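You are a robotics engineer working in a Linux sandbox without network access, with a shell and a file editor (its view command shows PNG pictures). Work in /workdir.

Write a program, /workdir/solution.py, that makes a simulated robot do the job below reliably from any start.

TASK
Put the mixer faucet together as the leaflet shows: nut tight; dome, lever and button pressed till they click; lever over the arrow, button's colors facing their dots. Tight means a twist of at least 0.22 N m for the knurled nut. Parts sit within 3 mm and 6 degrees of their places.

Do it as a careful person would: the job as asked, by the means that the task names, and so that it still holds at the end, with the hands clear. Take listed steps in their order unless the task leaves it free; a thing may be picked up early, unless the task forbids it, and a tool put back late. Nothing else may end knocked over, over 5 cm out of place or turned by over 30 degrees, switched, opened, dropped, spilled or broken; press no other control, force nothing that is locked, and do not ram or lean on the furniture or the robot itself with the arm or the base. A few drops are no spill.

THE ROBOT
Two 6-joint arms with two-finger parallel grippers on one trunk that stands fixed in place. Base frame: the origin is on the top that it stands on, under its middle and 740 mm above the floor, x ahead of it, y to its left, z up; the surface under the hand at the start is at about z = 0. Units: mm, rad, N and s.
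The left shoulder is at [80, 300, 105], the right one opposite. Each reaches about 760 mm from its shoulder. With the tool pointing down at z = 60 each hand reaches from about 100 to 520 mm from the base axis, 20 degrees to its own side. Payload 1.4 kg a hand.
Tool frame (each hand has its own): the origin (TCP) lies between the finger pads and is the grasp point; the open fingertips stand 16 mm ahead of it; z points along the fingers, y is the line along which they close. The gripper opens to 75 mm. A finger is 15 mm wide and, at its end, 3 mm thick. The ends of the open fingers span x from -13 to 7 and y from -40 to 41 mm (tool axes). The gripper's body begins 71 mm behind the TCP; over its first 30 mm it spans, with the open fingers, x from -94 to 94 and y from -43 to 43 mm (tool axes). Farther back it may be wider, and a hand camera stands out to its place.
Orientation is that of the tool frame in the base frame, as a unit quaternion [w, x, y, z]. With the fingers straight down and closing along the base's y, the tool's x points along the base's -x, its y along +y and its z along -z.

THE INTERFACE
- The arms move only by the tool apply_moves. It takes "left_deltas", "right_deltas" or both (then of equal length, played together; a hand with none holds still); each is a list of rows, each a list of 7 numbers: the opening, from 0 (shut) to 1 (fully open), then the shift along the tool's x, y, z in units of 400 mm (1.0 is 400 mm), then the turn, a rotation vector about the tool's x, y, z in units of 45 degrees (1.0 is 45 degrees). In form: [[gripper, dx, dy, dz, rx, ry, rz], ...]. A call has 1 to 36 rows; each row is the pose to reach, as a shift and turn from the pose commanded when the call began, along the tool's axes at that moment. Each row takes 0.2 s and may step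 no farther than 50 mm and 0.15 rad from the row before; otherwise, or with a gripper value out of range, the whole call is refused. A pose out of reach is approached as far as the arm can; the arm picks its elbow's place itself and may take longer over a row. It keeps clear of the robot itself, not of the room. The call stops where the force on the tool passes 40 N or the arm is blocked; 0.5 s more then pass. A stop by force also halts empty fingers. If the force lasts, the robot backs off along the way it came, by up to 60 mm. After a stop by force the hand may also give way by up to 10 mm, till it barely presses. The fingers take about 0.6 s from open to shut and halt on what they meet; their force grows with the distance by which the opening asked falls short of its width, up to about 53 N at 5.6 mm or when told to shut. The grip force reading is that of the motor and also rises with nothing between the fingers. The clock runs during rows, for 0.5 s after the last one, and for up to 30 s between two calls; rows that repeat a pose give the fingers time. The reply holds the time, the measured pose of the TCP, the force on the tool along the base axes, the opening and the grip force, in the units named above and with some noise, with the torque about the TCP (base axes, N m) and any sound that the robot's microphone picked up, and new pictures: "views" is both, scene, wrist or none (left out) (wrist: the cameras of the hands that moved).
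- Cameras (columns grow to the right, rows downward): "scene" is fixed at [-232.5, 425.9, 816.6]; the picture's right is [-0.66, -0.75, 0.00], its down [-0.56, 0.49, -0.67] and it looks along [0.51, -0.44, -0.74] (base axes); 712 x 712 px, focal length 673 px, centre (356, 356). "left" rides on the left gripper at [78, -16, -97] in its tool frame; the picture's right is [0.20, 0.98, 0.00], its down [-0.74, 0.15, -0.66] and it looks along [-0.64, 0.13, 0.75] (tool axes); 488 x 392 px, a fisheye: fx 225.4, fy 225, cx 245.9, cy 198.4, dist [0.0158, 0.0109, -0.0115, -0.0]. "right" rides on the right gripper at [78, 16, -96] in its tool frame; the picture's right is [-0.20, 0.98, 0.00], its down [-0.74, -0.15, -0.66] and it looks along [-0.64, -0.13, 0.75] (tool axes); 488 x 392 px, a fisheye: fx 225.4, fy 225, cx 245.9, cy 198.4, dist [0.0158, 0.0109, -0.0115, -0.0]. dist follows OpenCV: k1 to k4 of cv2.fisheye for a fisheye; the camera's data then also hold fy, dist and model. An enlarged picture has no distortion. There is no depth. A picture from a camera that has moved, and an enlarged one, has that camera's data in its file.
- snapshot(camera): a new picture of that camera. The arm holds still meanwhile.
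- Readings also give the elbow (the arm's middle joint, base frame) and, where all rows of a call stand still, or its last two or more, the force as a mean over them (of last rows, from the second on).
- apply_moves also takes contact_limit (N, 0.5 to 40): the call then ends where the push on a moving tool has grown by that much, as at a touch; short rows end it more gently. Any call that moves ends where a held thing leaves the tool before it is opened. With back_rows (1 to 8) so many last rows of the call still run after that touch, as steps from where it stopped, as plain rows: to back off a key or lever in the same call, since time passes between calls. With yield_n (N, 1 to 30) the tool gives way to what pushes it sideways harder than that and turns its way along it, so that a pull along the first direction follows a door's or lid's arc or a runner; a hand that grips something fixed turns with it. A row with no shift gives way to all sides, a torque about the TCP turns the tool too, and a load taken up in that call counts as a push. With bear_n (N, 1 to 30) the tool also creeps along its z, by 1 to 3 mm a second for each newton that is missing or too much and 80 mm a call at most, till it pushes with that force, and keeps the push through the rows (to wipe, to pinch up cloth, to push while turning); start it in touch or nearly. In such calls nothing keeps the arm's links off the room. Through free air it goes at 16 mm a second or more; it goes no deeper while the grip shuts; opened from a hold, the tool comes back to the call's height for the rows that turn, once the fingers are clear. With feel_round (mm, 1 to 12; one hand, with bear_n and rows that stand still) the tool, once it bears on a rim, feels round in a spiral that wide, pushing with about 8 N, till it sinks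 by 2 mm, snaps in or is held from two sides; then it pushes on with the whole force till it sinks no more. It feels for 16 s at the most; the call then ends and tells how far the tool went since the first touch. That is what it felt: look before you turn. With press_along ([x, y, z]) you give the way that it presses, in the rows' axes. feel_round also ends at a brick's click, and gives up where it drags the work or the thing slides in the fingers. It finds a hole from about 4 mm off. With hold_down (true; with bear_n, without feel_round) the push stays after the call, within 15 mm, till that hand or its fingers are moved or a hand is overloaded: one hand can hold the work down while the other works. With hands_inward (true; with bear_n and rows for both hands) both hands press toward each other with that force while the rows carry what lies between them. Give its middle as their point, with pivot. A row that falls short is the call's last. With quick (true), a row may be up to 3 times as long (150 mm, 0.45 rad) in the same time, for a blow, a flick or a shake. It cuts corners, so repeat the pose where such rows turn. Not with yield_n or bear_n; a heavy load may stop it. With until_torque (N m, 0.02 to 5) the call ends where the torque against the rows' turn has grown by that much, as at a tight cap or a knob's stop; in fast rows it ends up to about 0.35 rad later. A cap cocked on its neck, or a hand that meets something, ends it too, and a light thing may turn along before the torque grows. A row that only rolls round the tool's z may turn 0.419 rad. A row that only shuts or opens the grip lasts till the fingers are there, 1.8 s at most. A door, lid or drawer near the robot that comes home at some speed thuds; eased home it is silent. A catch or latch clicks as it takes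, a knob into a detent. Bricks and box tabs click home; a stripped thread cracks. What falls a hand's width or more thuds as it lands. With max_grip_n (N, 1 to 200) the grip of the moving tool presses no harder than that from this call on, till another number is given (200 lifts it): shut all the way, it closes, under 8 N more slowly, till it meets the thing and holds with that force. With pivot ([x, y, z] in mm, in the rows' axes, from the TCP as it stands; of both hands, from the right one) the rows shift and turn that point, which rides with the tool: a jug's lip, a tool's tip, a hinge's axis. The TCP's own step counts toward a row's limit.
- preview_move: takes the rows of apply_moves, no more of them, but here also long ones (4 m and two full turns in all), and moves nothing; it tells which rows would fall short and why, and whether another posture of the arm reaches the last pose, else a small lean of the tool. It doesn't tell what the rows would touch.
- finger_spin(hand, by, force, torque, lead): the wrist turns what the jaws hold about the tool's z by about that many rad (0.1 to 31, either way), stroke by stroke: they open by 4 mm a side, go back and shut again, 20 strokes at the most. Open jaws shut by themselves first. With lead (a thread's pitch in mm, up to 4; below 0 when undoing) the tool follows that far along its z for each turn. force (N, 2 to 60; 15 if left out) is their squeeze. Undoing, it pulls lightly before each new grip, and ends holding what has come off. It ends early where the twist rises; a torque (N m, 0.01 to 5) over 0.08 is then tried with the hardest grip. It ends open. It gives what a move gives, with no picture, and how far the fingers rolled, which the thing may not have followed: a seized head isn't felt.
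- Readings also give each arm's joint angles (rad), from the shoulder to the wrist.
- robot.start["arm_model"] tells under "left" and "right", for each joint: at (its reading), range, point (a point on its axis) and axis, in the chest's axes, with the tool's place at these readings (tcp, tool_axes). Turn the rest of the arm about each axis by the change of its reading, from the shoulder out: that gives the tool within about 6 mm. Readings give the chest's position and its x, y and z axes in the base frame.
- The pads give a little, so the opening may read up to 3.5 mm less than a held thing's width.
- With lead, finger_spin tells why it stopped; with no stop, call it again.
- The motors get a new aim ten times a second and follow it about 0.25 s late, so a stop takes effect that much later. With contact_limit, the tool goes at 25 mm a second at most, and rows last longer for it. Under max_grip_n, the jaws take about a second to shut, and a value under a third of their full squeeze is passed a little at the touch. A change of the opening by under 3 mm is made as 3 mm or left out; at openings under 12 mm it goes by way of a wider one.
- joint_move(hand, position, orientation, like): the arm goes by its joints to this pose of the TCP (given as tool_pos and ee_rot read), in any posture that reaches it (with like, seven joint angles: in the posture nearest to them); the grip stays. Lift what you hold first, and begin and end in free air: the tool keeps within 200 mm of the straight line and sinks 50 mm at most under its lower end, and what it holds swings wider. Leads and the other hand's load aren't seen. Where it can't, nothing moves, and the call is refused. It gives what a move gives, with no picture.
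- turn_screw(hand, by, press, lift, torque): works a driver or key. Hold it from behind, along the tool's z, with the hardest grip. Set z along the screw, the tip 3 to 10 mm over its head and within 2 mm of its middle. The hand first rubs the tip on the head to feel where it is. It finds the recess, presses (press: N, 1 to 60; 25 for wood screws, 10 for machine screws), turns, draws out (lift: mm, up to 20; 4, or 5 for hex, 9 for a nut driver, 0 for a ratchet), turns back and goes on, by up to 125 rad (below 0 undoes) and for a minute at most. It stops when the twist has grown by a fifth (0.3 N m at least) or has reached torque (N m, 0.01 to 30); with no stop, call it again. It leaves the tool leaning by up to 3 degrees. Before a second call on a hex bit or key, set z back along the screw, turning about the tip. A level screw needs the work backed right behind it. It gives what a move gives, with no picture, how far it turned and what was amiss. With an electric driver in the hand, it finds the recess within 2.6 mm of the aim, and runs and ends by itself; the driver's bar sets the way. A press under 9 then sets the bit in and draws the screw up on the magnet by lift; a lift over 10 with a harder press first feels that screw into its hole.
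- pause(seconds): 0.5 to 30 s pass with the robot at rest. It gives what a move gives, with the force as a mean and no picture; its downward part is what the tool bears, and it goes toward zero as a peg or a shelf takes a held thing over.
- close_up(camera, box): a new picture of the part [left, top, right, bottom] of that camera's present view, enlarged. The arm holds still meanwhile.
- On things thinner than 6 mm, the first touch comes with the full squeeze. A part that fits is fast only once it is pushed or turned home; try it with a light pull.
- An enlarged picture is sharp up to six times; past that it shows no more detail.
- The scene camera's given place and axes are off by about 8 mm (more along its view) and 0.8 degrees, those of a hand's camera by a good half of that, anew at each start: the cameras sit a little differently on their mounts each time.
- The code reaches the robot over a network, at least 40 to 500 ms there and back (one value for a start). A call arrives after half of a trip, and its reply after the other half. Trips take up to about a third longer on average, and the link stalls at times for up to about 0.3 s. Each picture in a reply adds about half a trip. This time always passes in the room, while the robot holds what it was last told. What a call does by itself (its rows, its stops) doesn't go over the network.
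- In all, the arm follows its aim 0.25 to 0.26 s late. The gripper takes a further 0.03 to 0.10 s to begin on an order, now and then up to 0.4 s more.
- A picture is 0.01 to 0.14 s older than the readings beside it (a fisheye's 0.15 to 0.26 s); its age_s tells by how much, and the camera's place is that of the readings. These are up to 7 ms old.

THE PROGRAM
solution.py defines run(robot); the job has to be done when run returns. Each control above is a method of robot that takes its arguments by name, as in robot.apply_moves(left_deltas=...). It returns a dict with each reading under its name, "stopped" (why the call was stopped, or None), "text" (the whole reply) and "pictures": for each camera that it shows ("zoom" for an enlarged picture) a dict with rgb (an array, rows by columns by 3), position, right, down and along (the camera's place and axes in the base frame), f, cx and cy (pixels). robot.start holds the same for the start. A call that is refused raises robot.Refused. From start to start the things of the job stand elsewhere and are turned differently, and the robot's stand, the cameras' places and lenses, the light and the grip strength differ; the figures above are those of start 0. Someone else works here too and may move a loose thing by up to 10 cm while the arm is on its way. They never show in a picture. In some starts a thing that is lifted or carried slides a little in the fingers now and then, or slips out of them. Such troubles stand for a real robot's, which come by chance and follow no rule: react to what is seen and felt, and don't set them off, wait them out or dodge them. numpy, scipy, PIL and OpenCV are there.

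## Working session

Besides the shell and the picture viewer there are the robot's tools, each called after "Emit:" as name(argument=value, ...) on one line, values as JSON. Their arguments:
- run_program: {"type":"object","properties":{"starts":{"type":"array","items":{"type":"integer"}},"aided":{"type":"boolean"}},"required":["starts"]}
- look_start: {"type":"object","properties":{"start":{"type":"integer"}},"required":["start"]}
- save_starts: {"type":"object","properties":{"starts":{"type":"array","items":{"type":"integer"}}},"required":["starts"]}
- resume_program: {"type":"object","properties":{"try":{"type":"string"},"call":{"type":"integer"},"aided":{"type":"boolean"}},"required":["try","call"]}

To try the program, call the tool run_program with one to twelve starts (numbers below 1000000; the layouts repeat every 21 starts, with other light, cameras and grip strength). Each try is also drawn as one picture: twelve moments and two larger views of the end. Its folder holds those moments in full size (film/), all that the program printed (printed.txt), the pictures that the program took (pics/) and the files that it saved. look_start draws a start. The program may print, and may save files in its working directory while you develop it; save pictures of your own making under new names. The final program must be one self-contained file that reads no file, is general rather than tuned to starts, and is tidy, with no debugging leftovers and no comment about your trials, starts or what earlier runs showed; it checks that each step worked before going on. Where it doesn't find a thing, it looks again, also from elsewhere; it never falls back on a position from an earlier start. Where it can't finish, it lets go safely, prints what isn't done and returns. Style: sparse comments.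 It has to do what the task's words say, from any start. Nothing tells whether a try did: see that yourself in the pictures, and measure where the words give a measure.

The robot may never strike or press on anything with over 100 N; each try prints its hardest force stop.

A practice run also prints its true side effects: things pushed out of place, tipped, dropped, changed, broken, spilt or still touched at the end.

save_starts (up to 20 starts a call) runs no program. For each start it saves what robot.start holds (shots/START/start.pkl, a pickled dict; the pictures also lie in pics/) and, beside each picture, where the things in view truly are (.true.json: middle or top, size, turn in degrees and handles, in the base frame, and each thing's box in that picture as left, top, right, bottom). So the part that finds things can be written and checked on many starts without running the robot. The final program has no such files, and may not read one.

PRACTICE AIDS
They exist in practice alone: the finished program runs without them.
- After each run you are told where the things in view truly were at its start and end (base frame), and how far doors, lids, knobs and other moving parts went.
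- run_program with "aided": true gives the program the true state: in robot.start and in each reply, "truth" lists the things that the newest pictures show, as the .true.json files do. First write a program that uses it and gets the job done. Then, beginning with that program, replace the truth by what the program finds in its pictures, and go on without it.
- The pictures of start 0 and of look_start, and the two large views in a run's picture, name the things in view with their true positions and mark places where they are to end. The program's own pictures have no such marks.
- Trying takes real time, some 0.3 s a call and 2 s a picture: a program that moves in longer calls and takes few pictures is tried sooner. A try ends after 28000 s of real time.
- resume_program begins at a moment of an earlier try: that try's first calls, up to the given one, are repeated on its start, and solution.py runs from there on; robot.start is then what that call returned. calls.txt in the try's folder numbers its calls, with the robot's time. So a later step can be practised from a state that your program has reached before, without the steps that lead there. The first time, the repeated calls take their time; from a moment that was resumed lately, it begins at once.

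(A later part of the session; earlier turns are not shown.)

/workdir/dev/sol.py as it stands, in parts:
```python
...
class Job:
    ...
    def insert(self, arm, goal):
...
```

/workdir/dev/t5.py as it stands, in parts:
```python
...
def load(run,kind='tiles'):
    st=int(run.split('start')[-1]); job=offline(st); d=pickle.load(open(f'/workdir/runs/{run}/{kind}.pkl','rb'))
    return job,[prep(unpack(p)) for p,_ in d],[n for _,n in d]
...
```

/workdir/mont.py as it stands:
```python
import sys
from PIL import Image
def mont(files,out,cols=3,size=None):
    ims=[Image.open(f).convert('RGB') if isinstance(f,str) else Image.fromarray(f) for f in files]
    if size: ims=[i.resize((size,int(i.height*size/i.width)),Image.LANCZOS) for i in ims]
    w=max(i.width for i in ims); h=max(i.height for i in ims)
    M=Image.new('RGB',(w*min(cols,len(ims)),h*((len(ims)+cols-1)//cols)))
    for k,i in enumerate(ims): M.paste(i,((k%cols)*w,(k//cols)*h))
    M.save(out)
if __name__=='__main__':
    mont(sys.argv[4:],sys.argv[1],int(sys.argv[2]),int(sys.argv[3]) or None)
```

View /workdir/start0/pics/000_scene.png

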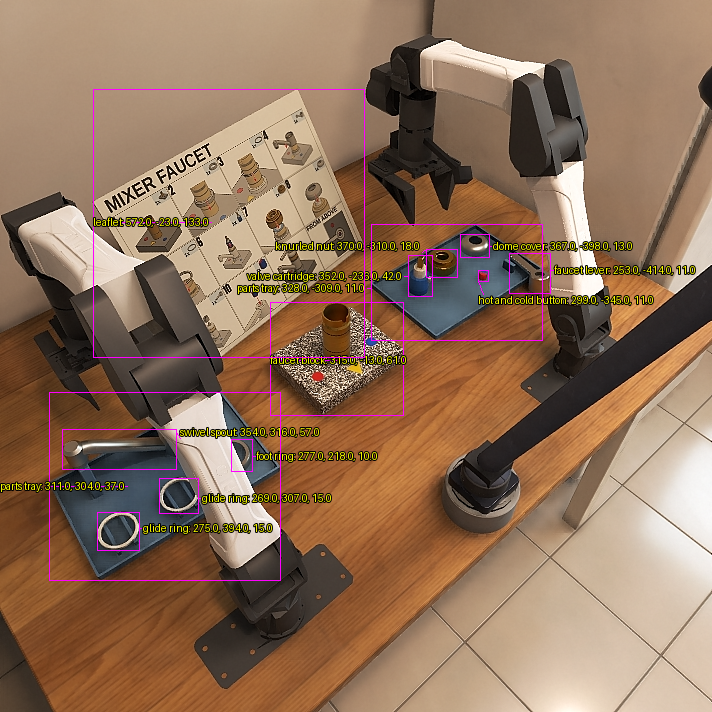

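```bash
cd /workdir; grep -n CKPT runs/030_start19/log.txt; echo; awk '/CKPT.*hover nut/{f=1} f' runs/030_start19/log.txt | cut -c1-170 | head -190
```

```text
3:== CKPT call 49 t=127.0 real=101 wait=87 pics=23 calibrated
26:== CKPT call 95 t=339.5 real=289 wait=211 pics=42 found
35:== CKPT call 111 t=376.1 real=324 wait=242 pics=46 hover foot ring
53:== CKPT call 138 t=417.5 real=363 wait=278 pics=50 done foot ring
62:== CKPT call 155 t=452.1 real=392 wait=302 pics=54 hover lower glide ring
77:== CKPT call 173 t=479.7 real=421 wait=328 pics=58 done lower glide ring
86:== CKPT call 189 t=511.8 real=458 wait=360 pics=62 hover spout
100:== CKPT call 215 t=548.8 real=508 wait=407 pics=66 done spout
109:== CKPT call 229 t=576.7 real=536 wait=430 pics=70 hover upper glide ring
120:== CKPT call 244 t=599.0 real=561 wait=453 pics=74 done upper glide ring
129:== CKPT call 260 t=630.9 real=589 wait=477 pics=78 hover cartridge
141:== CKPT call 278 t=656.0 real=615 wait=500 pics=82 done cartridge
150:== CKPT call 292 t=680.6 real=636 wait=517 pics=86 hover nut
223:== CKPT call 530 t=1302.7 real=1363 wait=1236 pics=96 done nut
232:== CKPT call 545 t=1329.9 real=1386 wait=1255 pics=100 hover dome
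248:== CKPT call 568 t=1361.8 real=1420 wait=1286 pics=104 done dome
265:== CKPT call 607 t=1432.7 real=1471 wait=1329 pics=112 hover lever
286:== CKPT call 633 t=1471.1 real=1516 wait=1372 pics=116 done lever
295:== CKPT call 650 t=1506.8 real=1545 wait=1397 pics=120 hover button
325:== CKPT call 696 t=1580.8 real=1620 wait=1464 pics=127 hover button
348:== CKPT call 721 t=1614.5 real=1664 wait=1506 pics=130 hover button
378:== CKPT call 767 t=1687.3 real=1739 wait=1573 pics=137 hover button
399:== CKPT call 793 t=1721.1 real=1784 wait=1615 pics=140 hover button
421:== CKPT call 816 t=1752.3 real=1825 wait=1654 pics=143 hover button
443:== CKPT call 839 t=1783.1 real=1872 wait=1699 pics=146 hover button
466:== CKPT call 865 t=1818.2 real=1923 wait=1747 pics=149 hover button
488:== CKPT call 889 t=1850.0 real=1970 wait=1791 pics=152 hover button
510:== CKPT call 915 t=1884.2 real=2016 wait=1835 pics=155 hover button
532:== CKPT call 943 t=1921.2 real=2069 wait=1885 pics=158 hover button
554:== CKPT call 964 t=1949.3 real=2117 wait=1931 pics=161 hover button

== CKPT call 292 t=680.6 real=636 wait=517 pics=86 hover nut
  trim [-0.31 -0.1  -0.34]
   slip 0.76 0.75 [-0.07 -0.11  0.07] [-0.03  0.07  0.07]
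  hand #45 nut: [ -0.34  -0.35 136.02] yaw -45.1 tilt 0.2 score 0.75
   moved in hand [ 0.   -0.23  0.04] [-0.18 -0.   -0.  ]
  settle [-1.01 -0.18 -0.13] [ -1.32  -0.28 126.87] yaw -44.9 tilt 0.1
    slide 120.9 [  2.71   1.34 125.44] yaw -45.1 tilt 0.7 [-0.5 -0.1  0.4]
    wiggle 0 [2. 0.] 6.0 [0. 0.] [  0.54  -3.58 121.95] yaw -45.2 tilt 0.6 [ 1.6  0.  -1.1]
    slide 116.0 [  1.43   0.07 118.54] yaw -45.0 tilt 0.1 [-0.6 -0.4 -0.2]
    slide 109.5 [  0.04   0.54 108.23] yaw -45.1 tilt 0.3 [1.1 0.1 1.2]
  seat #46 nut: [ -0.1    0.27 108.8 ] yaw -50.7 tilt 0.9 score 0.65
  stroke 135.5 None [0.08, -0.13, 0.05] 52.1
  stroke 135.6 None [0.19, -0.1, 0.04] 53.8
  stroke 135.4 None [-0.04, -0.01, 0.05] 52.1
  stroke 135.2 None [0.13, -0.11, 0.04] 53.8
  stroke 135.3 None [0.13, -0.1, 0.01] 52.1
  stroke 135.1 None [0.01, 0.02, 0.03] 53.8
  stroke 135.1 None [0.0, 0.07, 0.03] 52.1
  stroke 135.0 None [0.02, 0.03, -0.01] 53.8
   [357] stopped in row 5 (right hand): the torque grew by the amount asked; the commanded pose is now the measured one
  stroke 13.1 stopped in row 5 (right hand): the torque grew by the amount asked; the commanded pose is now the measured one [-0.06, -0.1, -0.07] 52.1
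  stroke 21.0 None [-0.04, -0.08, 0.5] 53.1
   [367] stopped in row 7 (right hand): the torque grew by the amount asked; the commanded pose is now the measured one
  stroke 18.5 stopped in row 7 (right hand): the torque grew by the amount asked; the commanded pose is now the measured one [0.05, 0.05, 0.04] 52.7
  stroke 21.1 None [0.03, -0.2, 0.4] 52.9
   [377] stopped in row 6 (right hand): the torque grew by the amount asked; the commanded pose is now the measured one
  stroke 18.2 stopped in row 6 (right hand): the torque grew by the amount asked; the commanded pose is now the measured one [-0.02, 0.0, -0.05] 52.5
  stroke 20.7 None [0.11, -0.02, 0.45] 52.7
   [387] stopped in row 7 (right hand): the torque grew by the amount asked; the commanded pose is now the measured one
  stroke 19.3 stopped in row 7 (right hand): the torque grew by the amount asked; the commanded pose is now the measured one [-0.06, 0.03, -0.09] 52.5
  stroke 21.3 None [0.0, -0.1, 0.42] 52.7
nut: the nut does not get tight
  seat #47 nut: [ -0.11   0.26 104.35] yaw -57.7 tilt 0.5 score 0.72
   [406] stopped in row 8 (right hand): the torque grew by the amount asked; the commanded pose is now the measured one
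  stroke 27.1 stopped in row 8 (right hand): the torque grew by the amount asked; the commanded pose is now the measured one [-0.08, -0.19, -0.03] 52.5
  stroke 24.0 None [-0.04, 0.0, 0.07] 52.5
   [416] stopped in row 27 (right hand): the torque grew by the amount asked; the commanded pose is now the measured one
  stroke 99.5 stopped in row 27 (right hand): the torque grew by the amount asked; the commanded pose is now the measured one [0.08, 0.06, -0.1] 53.8
  stroke 23.9 None [0.03, -0.1, 0.03] 52.9
   [426] stopped in row 3 (right hand): the torque grew by the amount asked; the commanded pose is now the measured one
  stroke 1.6 stopped in row 3 (right hand): the torque grew by the amount asked; the commanded pose is now the measured one [0.03, -0.01, 0.02] 53.1
  stroke 23.1 None [-0.01, -0.09, 0.06] 52.9
   [436] stopped in row 3 (right hand): the torque grew by the amount asked; the commanded pose is now the measured one
  stroke 2.1 stopped in row 3 (right hand): the torque grew by the amount asked; the commanded pose is now the measured one [0.03, 0.02, -0.05] 53.1
  stroke 23.9 None [0.05, -0.08, 0.08] 52.9
   [446] stopped in row 10 (right hand): the torque grew by the amount asked; the commanded pose is now the measured one
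  stroke 30.0 stopped in row 10 (right hand): the torque grew by the amount asked; the commanded pose is now the measured one [0.05, 0.08, -0.01] 52.5
  stroke 22.9 None [0.08, -0.12, 0.05] 53.1
   [455] stopped in row 3 (right hand): the torque grew by the amount asked; the commanded pose is now the measured one
  stroke 1.0 stopped in row 3 (right hand): the torque grew by the amount asked; the commanded pose is now the measured one [-0.01, -0.11, -0.07] 52.7
  stroke 23.1 None [0.03, -0.13, 0.15] 53.3
   [465] stopped in row 3 (right hand): the torque grew by the amount asked; the commanded pose is now the measured one
  stroke 1.8 stopped in row 3 (right hand): the torque grew by the amount asked; the commanded pose is now the measured one [0.03, -0.25, -0.03] 52.7
  stroke 22.7 None [0.02, 0.04, 0.13] 53.1
   [474] stopped in row 3 (right hand): the torque grew by the amount asked; the commanded pose is now the measured one
  stroke 0.8 stopped in row 3 (right hand): the torque grew by the amount asked; the commanded pose is now the measured one [0.07, 0.18, 0.0] 52.5
nut: the nut does not get tight
  seat #48 nut: [ -0.17   0.03 104.48] yaw -57.7 tilt 0.9 score 0.67
   [487] stopped in row 14 (right hand): the torque grew by the amount asked; the commanded pose is now the measured one
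  stroke 49.0 stopped in row 14 (right hand): the torque grew by the amount asked; the commanded pose is now the measured one [0.15, 0.15, -0.17] 53.5
  stroke 24.2 None [0.01, -0.15, 0.04] 53.3
   [499] stopped in row 3 (right hand): the torque grew by the amount asked; the commanded pose is now the measured one
  stroke 1.1 stopped in row 3 (right hand): the torque grew by the amount asked; the commanded pose is now the measured one [-0.02, 0.18, 0.03] 52.5
  stroke 22.1 None [0.03, -0.21, 0.1] 53.3
   [511] stopped in row 3 (right hand): the torque grew by the amount asked; the commanded pose is now the measured one
  stroke 0.9 stopped in row 3 (right hand): the torque grew by the amount asked; the commanded pose is now the measured one [0.02, -0.08, -0.13] 52.3
  stroke 22.8 None [0.03, -0.09, 0.12] 53.3
   [521] stopped in row 3 (right hand): the torque grew by the amount asked; the commanded pose is now the measured one
  stroke 0.3 stopped in row 3 (right hand): the torque grew by the amount asked; the commanded pose is now the measured one [0.02, -0.17, -0.03] 52.3
   [527] stopped in row 4 (right hand): the torque grew by the amount asked; the commanded pose is now the measured one
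  stroke 0.4 stopped in row 4 (right hand): the torque grew by the amount asked; the commanded pose is now the measured one [0.05, -0.14, 0.02] 52.1
  seat #49 nut: [ -0.     0.1  104.43] yaw -60.0 tilt 0.9 score 0.70
  truth [('rled nut', [315.0, -113.0, 118.0], -72.0, 0), ('et block', [315.0, -113.0, 61.0], -90.0, 0)]
== CKPT call 530 t=1302.7 real=1363 wait=1236 pics=96 done nut
dome right 1.2 [  0.    0.  124.5] yaw -60.0 tilt 0.0 lean 22.0
  pre #50 dome: [  55.41 -350.93    3.15] yaw -65.0 tilt 0.5 score 0.70
  pre #51 dome: [  55.4  -350.47    2.85] yaw -65.0 tilt 0.1 score 0.71
  pre #52 dome: [  56.13 -348.94    3.31] yaw -65.0 tilt 0.4 score 0.84
  grasp miss [-0.49  0.82  0.29] width 52.5 [-0.6  0.1  1.2]
   slip 0.87 0.85 [-0.03 -0.49  0.28] [-0.42 -0.   -0.04]
  hand #53 dome: [  0.44  -0.95 174.85] yaw -60.1 tilt 0.7 score 0.85
   moved in hand [ 1.21  0.86 -0.35] [ 0.3   0.21 -0.  ]
== CKPT call 545 t=1329.9 real=1386 wait=1255 pics=100 hover dome
  trim [-0.32  0.16 -0.27]
   slip 0.89 0.89 [ 0.    0.02 -0.01] [ 0.01 -0.01 -0.04]
  hand #54 dome: [ -0.8    0.11 142.56] yaw -60.0 tilt 0.2 score 0.89
   moved in hand [-0.05 -0.31  0.16] [-0.14 -0.07 -0.  ]
  settle [-0.37 -0.06  0.38] [ -0.69   0.1  134.38] yaw -60.0 tilt 0.1
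    slide 128.4 [ -0.04   0.53 128.17] yaw -60.0 tilt 0.2 [ 1.7 -0.4  0. ]
  push 6 [ -0.76  -0.22 124.48] yaw -60.1 tilt 0.0 [0.7 0.1 5.3]
  push 12 [ -1.23  -0.18 124.08] yaw -60.0 tilt 0.4 [0.8 1.3 8.3]
  push 17 [ -2.07  -0.43 123.49] yaw -60.0 tilt 0.6 [ 1.4  1.3 14. ]
  push 21 [ -2.88  -1.15 122.49] yaw -59.9 tilt 0.7 [ 1.  -0.6 15.3]
  push 24 [ -2.9   -1.68 122.1 ] yaw -60.0 tilt 0.8 [ 1.2  1.  19.1]
   [564] heard: snap
  push 27 [ -2.84  -2.09 119.01] yaw -60.1 tilt 1.4 [ 0.5  0.3 20.1]
  seat #55 dome: [ -0.09   0.1  124.85] yaw -64.8 tilt 0.1 score 0.89
  truth [('me cover', [315.0, -113.0, 134.0], -89.0, 0), ('et block', [315.0, -113.0, 61.0], -90.0, 0)]
== CKPT call 568 t=1361.8 real=1420 wait=1286 pics=104 done dome
lever right 3.2 [  -5.   -180.      8.39] yaw 80.0 tilt 15.0 lean 22.0
  pre #56 lever: [ -40.35 -305.93    2.47] yaw 113.9 tilt 0.1 score 0.77
  pre #57 lever: [ -40.03 -305.77    2.47] yaw 114.1 tilt 0.3 score 0.79
  pre #58 lever: [ -39.38 -305.33    2.68] yaw 114.3 tilt 0.4 score 0.77
  grasp miss [-0.25 -0.06  0.34] width 33.2 [-0.7  0.4  2.5]
   slip 0.83 0.84 [-0.41 -0.22 -0.23] [-0.11  0.07 -0.08]
  hand #59 lever: [  -8.02 -181.53   74.62] yaw 80.3 tilt 14.3 score 0.84
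   moved in hand [-2.21 -0.79 -0.47] [0.21 0.6  0.14]
lever right 1.1 [  0.    0.  143.5] yaw 0.0 tilt 0.0 lean 22.0
  pre #60 lever: [  -4.25 -177.15    7.48] yaw 79.9 tilt 14.1 score 0.72
  pre #61 lever: [  -3.92 -176.06    7.33] yaw 80.1 tilt 13.9 score 0.75
  pre #62 lever: [  -2.6  -174.05    6.88] yaw 79.6 tilt 15.4 score 0.70
  grasp miss [-0.16  0.04 -0.94] width 33.0 [1.3 0.3 2.5]
   slip 0.63 0.69 [ 0.97  0.12 -0.38] [ 0.15 -0.15  0.25]
  hand #63 lever: [  1.32  -1.51 171.57] yaw 0.6 tilt 2.7 score 0.69
   moved in hand [ 0.86 -1.64 -0.96] [-0.79  0.81  0.38]
== CKPT call 607 t=1432.7 real=1471 wait=1329 pics=112 hover lever
  trim [-0.05  0.06 -0.28]
   slip 0.67 0.66 [-0.3   0.32  0.1 ] [ 0.55  0.19 -0.05]
  hand #64 lever: [  0.65   1.43 172.27] yaw 0.2 tilt 0.7 score 0.66
   moved in hand [ 0.29  0.12 -0.06] [ 0.1  -0.22  0.16]
  settle [-0.09  0.14  0.32] [ -0.13   0.2  163.32] yaw 0.0 tilt 0.3
    slide 157.3 [ -0.06   0.55 158.41] yaw 0.0 tilt 0.4 [0.6 1.8 2.3]
    slide 149.4 [ -0.05   0.54 157.83] yaw 0.1 tilt 1.3 [-1.8 -0.9  6.7]
    wiggle 0 [2. 0.] 6.0 [0. 0.] [  1.61  -0.46 157.97] yaw 2.0 tilt 0.7 [-2.1  1.2  2.6]
    wiggle 1 [-1.94  0.92] 6.1 [0.1  0.16] [ -0.16   1.48 157.86] yaw -2.4 tilt 1.2 [0.5 0.5 2.6]
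    wiggle 2 [ 1.46 -1.78] 7.0 [-0.45  0.01] [  3.6   -4.08 156.67] yaw 2.4 tilt 1.1 [0.2 1.  1.1]
    wiggle 3 [-0.6   2.38] 5.2 [-1.1   0.71] [  2.83  -0.48 151.71] yaw -3.7 tilt 1.9 [ 1.  -3.2 -2. ]
    slide 145.7 [  4.08  -2.08 142.68] yaw -0.5 tilt 1.1 [1.3 1.4 1.1]
  push 6 [  3.68  -1.85 141.92] yaw -0.5 tilt 0.8 [0.4 0.8 5.2]
  push 12 [  3.13  -1.85 140.99] yaw -0.5 tilt 0.7 [0.6 1.  9.2]
  push 17 [  2.09  -1.19 140.59] yaw -0.3 tilt 0.9 [ 0.7  0.7 12.8]
  push 21 [  2.05  -2.45 139.89] yaw -0.5 tilt 0.9 [ 0.3  0.1 17.4]
   [629] heard: snap
  push 24 [  1.41  -3.17 138.53] yaw -0.4 tilt 1.3 [ 0.9  1.  20.1]
  seat #65 lever: [  0.27   0.03 143.54] yaw -0.8 tilt 0.4 score 0.64
  truth [('et lever', [278.0, -112.0, 159.0], -91.0, 0), ('et block', [315.0, -113.0, 61.0], -90.0, 0)]
== CKPT call 633 t=1471.1 real=1516 wait=1372 pics=116 done lever
button right 4.2 [  0.   0. 167.] yaw 0.0 tilt 0.0 lean 29.0
  pre #66 button: [ -89.34 -234.14   -1.96] yaw -146.5 tilt 8.0 score 0.77
  pre #67 button: [ -88.97 -235.59   -2.8 ] yaw -145.4 tilt 6.5 score 0.76
  pre #68 button: [ -88.54 -234.52   -2.08] yaw -143.3 tilt 6.3 score 0.71
  grasp miss [-0.44 -0.04  0.1 ] width 13.7 [ 0.7 -0.6  1. ]
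   slip 0.88 0.84 [-0.39 -0.44  0.33] [0.43 0.34 0.48]
  hand #69 button: [  2.97  -4.07 192.7 ] yaw -1.1 tilt 1.5 score 0.84
   moved in hand [ 1.16 -2.08  1.  ] [-0.75 -0.98 -0.48]
== CKPT call 650 t=1506.8 real=1545 wait=1397 pics=120 hover button
  trim [-0.35  0.55 -0.09]
   slip 0.89 0.83 [-0.72 -1.1   0.69] [-3.11 -0.71 -0.93]
  hand #70 button: [ -2.57   0.21 187.45] yaw 1.3 tilt 1.2 score 0.89
   moved in hand [-0.82 -0.98  0.67] [0.5  0.68 1.02]
  settle [-0.02  0.32  0.33] [ -0.37   0.86 177.33] yaw -0.1 tilt 0.2
    slide 171.3 [ -1.     1.04 173.25] yaw -0.0 tilt 0.2 [1.1 0.6 1.6]
    slide 168.0 [  1.98   1.38 167.83] yaw -0.3 tilt 0.7 [2.7 0.6 1.3]
  push 6 [  1.55   0.94 167.03] yaw -0.1 tilt 0.6 [1.8 0.9 6.1]
  push 12 [  0.97   0.11 166.05] yaw -0.1 tilt 0.4 [ 1.4  1.  10.2]
  push 17 [  0.15  -0.98 164.95] yaw -0.1 tilt 0.2 [ 1.1  0.7 15.6]
  push 21 [ -0.19  -1.38 164.07] yaw -0.1 tilt 0.4 [-0.2 -0.3 17.8]
  push 24 [ -1.24  -1.06 160.29] yaw -0.0 tilt 1.1 [ 1.4  1.4 19. ]
  push 27 [ -1.03  -1.92 159.09] yaw -0.2 tilt 1.3 [ 1.1  0.7 21.2]
  push 30 [ -1.52  -1.57 158.7 ] yaw 0.0 tilt 1.4 [ 3.   1.2 23.9]
  push 33 [ -1.51  -2.28 158.31] yaw -0.2 tilt 1.4 [ 1.2  1.8 25.9]
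  push 36 [ -1.45  -2.67 157.8 ] yaw -0.1 tilt 1.4 [ 2.2  2.1 28.2]
button: the button does not click
button right 8.4 [  -5. -180.    4.] yaw -80.0 tilt 0.0 lean 29.0
   slip 0.91 0.89 [-0.55 -0.69  0.48] [-0.58 -0.34 -0.59]
  hand #71 button: [  -4.4  -178.55   74.78] yaw -80.3 tilt 0.6 score 0.89
   moved in hand [ 0.11  1.21 -0.25] [ 0.44  0.67 -1.01]
button right 3.0 [  0.   0. 167.] yaw 0.0 tilt 0.0 lean 29.0
  pre #72 button: [  -5.6  -179.4     2.37] yaw -83.3 tilt 6.9 score 0.73
  pre #73 button: [  -6.05 -180.22    2.6 ] yaw -83.1 tilt 7.6 score 0.78
  pre #74 button: [  -6.46 -179.78    3.4 ] yaw -82.1 tilt 7.4 score 0.77
  grasp miss [-0.26  0.4  -0.11] width 13.4 [0.6 0.9 0.4]
   slip 0.9 0.88 [-0.68 -0.4   0.44] [0.19 0.25 0.25]
  hand #75 button: [  2.25  -2.65 192.91] yaw -0.9 tilt 1.7 score 0.88
   moved in hand [ 0.74 -0.87 -0.66] [-0.33 -1.79 -0.26]
== CKPT call 696 t=1580.8 real=1620 wait=1464 pics=127 hover button
  trim [ 0.53 -0.58 -0.13]
   slip 0.91 0.9 [-0.43 -0.23  0.27] [0.23 0.27 0.12]
  hand #76 button: [ -0.33   0.24 186.42] yaw -0.1 tilt 0.3 score 0.90
   moved in hand [-0.16 -0.02  0.1 ] [ 0.16  0.12 -0.21]
  settle [ 0.23 -0.4  -1.53] [  0.76  -0.98 175.47] yaw 0.1 tilt 0.4
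    slide 169.5 [  2.14  -0.21 171.56] yaw 0.1 tilt 0.9 [ 0.5 -0.2  1.3]
    slide 168.0 [  1.82   0.09 171.35] yaw -0.0 tilt 0.9 [ 1.1 -0.4  1.1]
    wiggle 0 [2. 0.] 6.0 [0. 0.] [  3.16  -0.65 167.7 ] yaw 0.2 tilt 0.6 [-1.4  0.3 -0.5]
  push 6 [  2.31  -0.44 165.97] yaw 0.3 tilt 0.9 [1.  0.9 5.8]
  push 12 [  1.35  -0.4  164.78] yaw 0.3 tilt 0.9 [1.3 1.3 8.7]
  push 17 [  0.12  -1.07 163.87] yaw 0.5 tilt 1.2 [ 0.8 -0.1 14.5]
  push 21 [  0.01  -2.26 163.09] yaw 0.3 tilt 1.3 [ 0.7  1.4 18.1]
  push 24 [ -0.84  -2.78 160.68] yaw 0.3 tilt 1.7 [ 0.8  0.9 19.5]
  push 27 [ -0.45  -3.02 157.97] yaw 0.2 tilt 2.2 [ 1.1  1.8 20.5]
```

```bash
cd /workdir; ls runs/030_start19 | grep -v "^v_\|^ck_"; grep -n CKPT runs/030_start14/log.txt runs/030_start0/log.txt; python3 - <<'E'
import json
d=json.load(open('/workdir/shots/19/pics/000_scene.true.json'))
for k,v in d.items():
    if k!='things': print(k,v)
for t in d['things']: print(t)
E
```

```text
calls.txt
film
film.png
log.txt
pics
printed.txt
solution.py
tiles.pkl
runs/030_start14/log.txt:3:== CKPT call 49 t=105.6 real=91 wait=77 pics=24 calibrated
runs/030_start14/log.txt:24:== CKPT call 93 t=271.5 real=252 wait=179 pics=42 found
runs/030_start14/log.txt:33:== CKPT call 109 t=302.2 real=281 wait=204 pics=46 hover foot ring
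runs/030_start14/log.txt:48:== CKPT call 133 t=333.4 real=321 wait=240 pics=50 done foot ring
runs/030_start14/log.txt:57:== CKPT call 149 t=360.9 real=344 wait=259 pics=54 hover lower glide ring
runs/030_start14/log.txt:71:== CKPT call 171 t=389.4 real=376 wait=288 pics=58 done lower glide ring
runs/030_start14/log.txt:80:== CKPT call 187 t=425.2 real=410 wait=316 pics=62 hover spout
runs/030_start14/log.txt:101:== CKPT call 237 t=509.3 real=511 wait=407 pics=73 done spout
runs/030_start14/log.txt:110:== CKPT call 252 t=534.9 real=538 wait=429 pics=77 hover upper glide ring
runs/030_start14/log.txt:120:== CKPT call 273 t=565.3 real=571 wait=459 pics=81 done upper glide ring
runs/030_start14/log.txt:137:== CKPT call 314 t=641.4 real=633 wait=510 pics=89 hover cartridge
runs/030_start14/log.txt:149:== CKPT call 333 t=665.6 real=661 wait=535 pics=93 done cartridge
runs/030_start14/log.txt:162:== CKPT call 356 t=708.9 real=700 wait=567 pics=100 hover nut
runs/030_start14/log.txt:210:== CKPT call 517 t=1106.7 real=1172 wait=1033 pics=108 done nut
runs/030_start14/log.txt:228:== CKPT call 580 t=1275.0 real=1308 wait=1138 pics=128 hover dome
runs/030_start14/log.txt:249:== CKPT call 604 t=1303.8 real=1358 wait=1186 pics=131 hover dome
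runs/030_start14/log.txt:271:== CKPT call 630 t=1334.1 real=1406 wait=1231 pics=134 hover dome
runs/030_start14/log.txt:293:== CKPT call 664 t=1373.2 real=1458 wait=1281 pics=137 hover dome
runs/030_start14/log.txt:314:== CKPT call 694 t=1407.9 real=1508 wait=1327 pics=140 hover dome
runs/030_start14/log.txt:335:== CKPT call 725 t=1443.2 real=1564 wait=1381 pics=143 hover dome
runs/030_start14/log.txt:358:== CKPT call 756 t=1479.6 real=1618 wait=1433 pics=146 hover dome
runs/030_start14/log.txt:397:== CKPT call 798 t=1537.4 real=1713 wait=1524 pics=149 hover dome
runs/030_start14/log.txt:419:== CKPT call 823 t=1566.6 real=1762 wait=1571 pics=152 hover dome
runs/030_start14/log.txt:447:== CKPT call 859 t=1611.8 real=1836 wait=1641 pics=155 hover dome
runs/030_start14/log.txt:470:== CKPT call 887 t=1645.2 real=1897 wait=1700 pics=158 hover dome
runs/030_start14/log.txt:492:== CKPT call 911 t=1673.6 real=1950 wait=1750 pics=161 hover dome
runs/030_start14/log.txt:515:== CKPT call 942 t=1709.8 real=2011 wait=1809 pics=164 hover dome
runs/030_start0/log.txt:3:== CKPT call 46 t=100.8 real=85 wait=72 pics=22 calibrated
runs/030_start0/log.txt:24:== CKPT call 88 t=255.3 real=236 wait=163 pics=40 found
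runs/030_start0/log.txt:33:== CKPT call 102 t=282.1 real=263 wait=185 pics=44 hover foot ring
runs/030_start0/log.txt:48:== CKPT call 127 t=313.6 real=302 wait=221 pics=48 done foot ring
runs/030_start0/log.txt:57:== CKPT call 144 t=345.6 real=334 wait=247 pics=52 hover lower glide ring
runs/030_start0/log.txt:72:== CKPT call 163 t=371.8 real=365 wait=276 pics=56 done lower glide ring
runs/030_start0/log.txt:81:== CKPT call 179 t=397.2 real=389 wait=295 pics=60 hover spout
time_s 0.0
{'name': 'foot ring', 'centre': [147.0, 71.0, 6.0], 'size': [56.0, 56.0, 11.0], 'yaw': 91.0, 'tilt': 0, 'foot_top_z': [0.0, 11.0], 'box': [231, 348, 264, 376]}
{'name': 'glide ring', 'centre': [281.0, 270.0, 15.0], 'size': [50.0, 50.0, 4.0], 'yaw': -88.0, 'tilt': 0, 'foot_top_z': [13.0, 17.0], 'box': [230, 252, 256, 271]}
{'name': 'glide ring', 'centre': [284.0, 182.0, 15.0], 'size': [50.0, 50.0, 4.0], 'yaw': -88.0, 'tilt': 0, 'foot_top_z': [13.0, 17.0], 'box': [257, 275, 285, 296]}
{'name': 'swivel spout', 'centre': [367.0, 200.0, 57.0], 'size': [51.0, 170.0, 106.0], 'yaw': -178.0, 'tilt': 0, 'foot_top_z': [4.0, 110.0], 'box': [266, 202, 333, 290]}
{'name': 'valve cartridge', 'centre': [336.0, -295.0, 42.0], 'size': [35.0, 39.0, 76.0], 'yaw': -77.0, 'tilt': 0, 'foot_top_z': [4.0, 80.0], 'box': [462, 409, 487, 445]}
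{'name': 'knurled nut', 'centre': [378.0, -375.0, 18.0], 'size': [52.0, 52.0, 27.0], 'yaw': -94.0, 'tilt': 0, 'foot_top_z': [4.0, 31.0], 'box': [509, 434, 546, 470]}
{'name': 'dome cover', 'centre': [371.0, -463.0, 13.0], 'size': [52.0, 52.0, 18.0], 'yaw': -94.0, 'tilt': 0, 'foot_top_z': [4.0, 22.0], 'box': [549, 477, 586, 512]}
{'name': 'faucet lever', 'centre': [290.0, -452.0, 19.0], 'size': [34.0, 109.0, 30.0], 'yaw': 24.0, 'tilt': 0, 'foot_top_z': [4.0, 34.0], 'box': [493, 495, 569, 536]}
{'name': 'hot and cold button', 'centre': [227.0, -345.0, 7.0], 'size': [15.0, 15.0, 13.0], 'yaw': 120.0, 'tilt': 0, 'foot_top_z': [0.0, 13.0], 'box': [443, 492, 453, 504]}
{'name': 'parts tray', 'centre': [336.0, -372.0, 11.0], 'size': [270.0, 170.0, 23.0], 'yaw': -94.0, 'tilt': 0, 'foot_top_z': [0.0, 23.0], 'box': [418, 384, 610, 568]}
{'name': 'parts tray', 'centre': [326.0, 183.0, 37.0], 'size': [270.0, 170.0, 74.0], 'yaw': -88.0, 'tilt': 0, 'foot_top_z': [0.0, 74.0], 'box': [212, 221, 366, 342]}
{'name': 'faucet block', 'centre': [315.0, -113.0, 61.0], 'size': [170.0, 130.0, 121.0], 'yaw': -90.0, 'tilt': 0, 'foot_top_z': [0.0, 121.0], 'box': [328, 319, 400, 414]}
{'name': 'leaflet', 'centre': [536.0, 9.0, 133.0], 'size': [420.0, 193.0, 265.0], 'yaw': -88.0, 'tilt': 0, 'foot_top_z': [0.0, 265.0], 'box': [319, 102, 561, 359]}
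```

```bash
cd /workdir; R=runs/030_start19; python3 - <<'E'
import sys,pickle; sys.path.insert(0,'/workdir/dev')
import numpy as np, cv2
from mont import mont
ims=[]
for n in (65,66,68,69,70,72):
    d=pickle.load(open(f'/workdir/runs/030_start19/v_{n:03}.pkl','rb')); ims.append(d[2]['rgb']); print(d[0],d[1],d[2]['rgb'].shape,d[2]['f'])
mont(ims,'/workdir/m.png',3,520)
E
tail -30 $R/log.txt | cut -c1-200; cat $R/printed.txt | tail
```

```text
seat lever (488, 488, 3) 803.4
pre button (488, 488, 3) 1820.5
pre button (488, 488, 3) 1820.5
hand button (488, 488, 3) 1760.6
hand button (488, 488, 3) 1760.6
pre button (488, 488, 3) 1771.5
  push 24 [ -2.3   -1.48 161.12] yaw -0.2 tilt 1.3 [ 2.2 -0.3 17.6]
  push 27 [ -2.81  -1.63 157.8 ] yaw -0.2 tilt 1.9 [ 1.8 -0.3 18.6]
  push 30 [ -2.9   -1.84 157.41] yaw -0.4 tilt 1.9 [ 3.2  0.7 23.4]
  push 33 [ -2.41  -2.69 157.2 ] yaw -0.5 tilt 2.2 [ 2.6  1.3 25.6]
  push 36 [ -2.93  -2.52 156.8 ] yaw -0.5 tilt 2.3 [ 3.6  1.1 28.5]
button: the button does not click
button right 2.5 [  0.   0. 167.] yaw 0.0 tilt 0.0 lean 29.0
   slip 0.91 0.89 [-0.51 -0.26  0.3 ] [0.06 0.24 0.24]
  hand #99 button: [  1.43   0.89 196.67] yaw -0.4 tilt 1.0 score 0.89
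   moved in hand [ 0.05  0.57 -0.31] [ 0.54  0.07 -0.08]
== CKPT call 964 t=1949.3 real=2117 wait=1931 pics=161 hover button
  trim [-0.27  0.5  -0.52]
   slip 0.91 0.9 [-0.25 -0.12  0.14] [0.29 0.2  0.18]
  hand #100 button: [ -0.63  -0.59 184.25] yaw 0.1 tilt 0.9 score 0.90
   moved in hand [-0.39 -0.24  0.23] [-0.48 -0.1   0.01]
  settle [-0.23  0.4   0.04] [ -0.5    0.89 177.04] yaw -0.2 tilt 0.4
    slide 171.0 [  0.28   1.59 172.62] yaw -0.0 tilt 0.3 [ 1.1 -0.9  0.8]
    slide 168.0 [  1.68   1.04 170.25] yaw -0.1 tilt 0.8 [0.6 0.1 1.4]
  push 6 [  0.47   0.63 166.96] yaw -0.1 tilt 0.4 [1.9 0.1 3.2]
  push 12 [  0.46  -0.71 164.94] yaw -0.2 tilt 0.4 [0.2 1.1 8.1]
  push 17 [ -1.31  -1.   163.84] yaw -0.1 tilt 0.6 [ 0.7  0.2 13.5]
  push 21 [ -1.11  -1.5  163.32] yaw -0.3 tilt 0.8 [ 1.1  1.2 17.6]
  push 24 [ -1.9   -2.08 160.21] yaw -0.2 tilt 1.4 [ 1.   0.1 19.1]
  push 27 [ -2.16  -2.39 158.  ] yaw -0.3 tilt 1.8 [ 2.1  1.4 20.9]
  push 30 [ -2.83  -1.83 157.29] yaw -0.2 tilt 2.1 [ 1.   1.4 22.8]
  push 33 [ -2.7   -2.31 156.89] yaw -0.3 tilt 2.0 [ 3.   1.7 27.3]
  push 36 [ -3.03  -2.24 156.59] yaw -0.3 tilt 2.1 [ 2.8  0.7 29.3]
button: the button does not click
Stopped: the button is not in its place. Not mounted: button
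END 2001.5 2181.1417491436005
```

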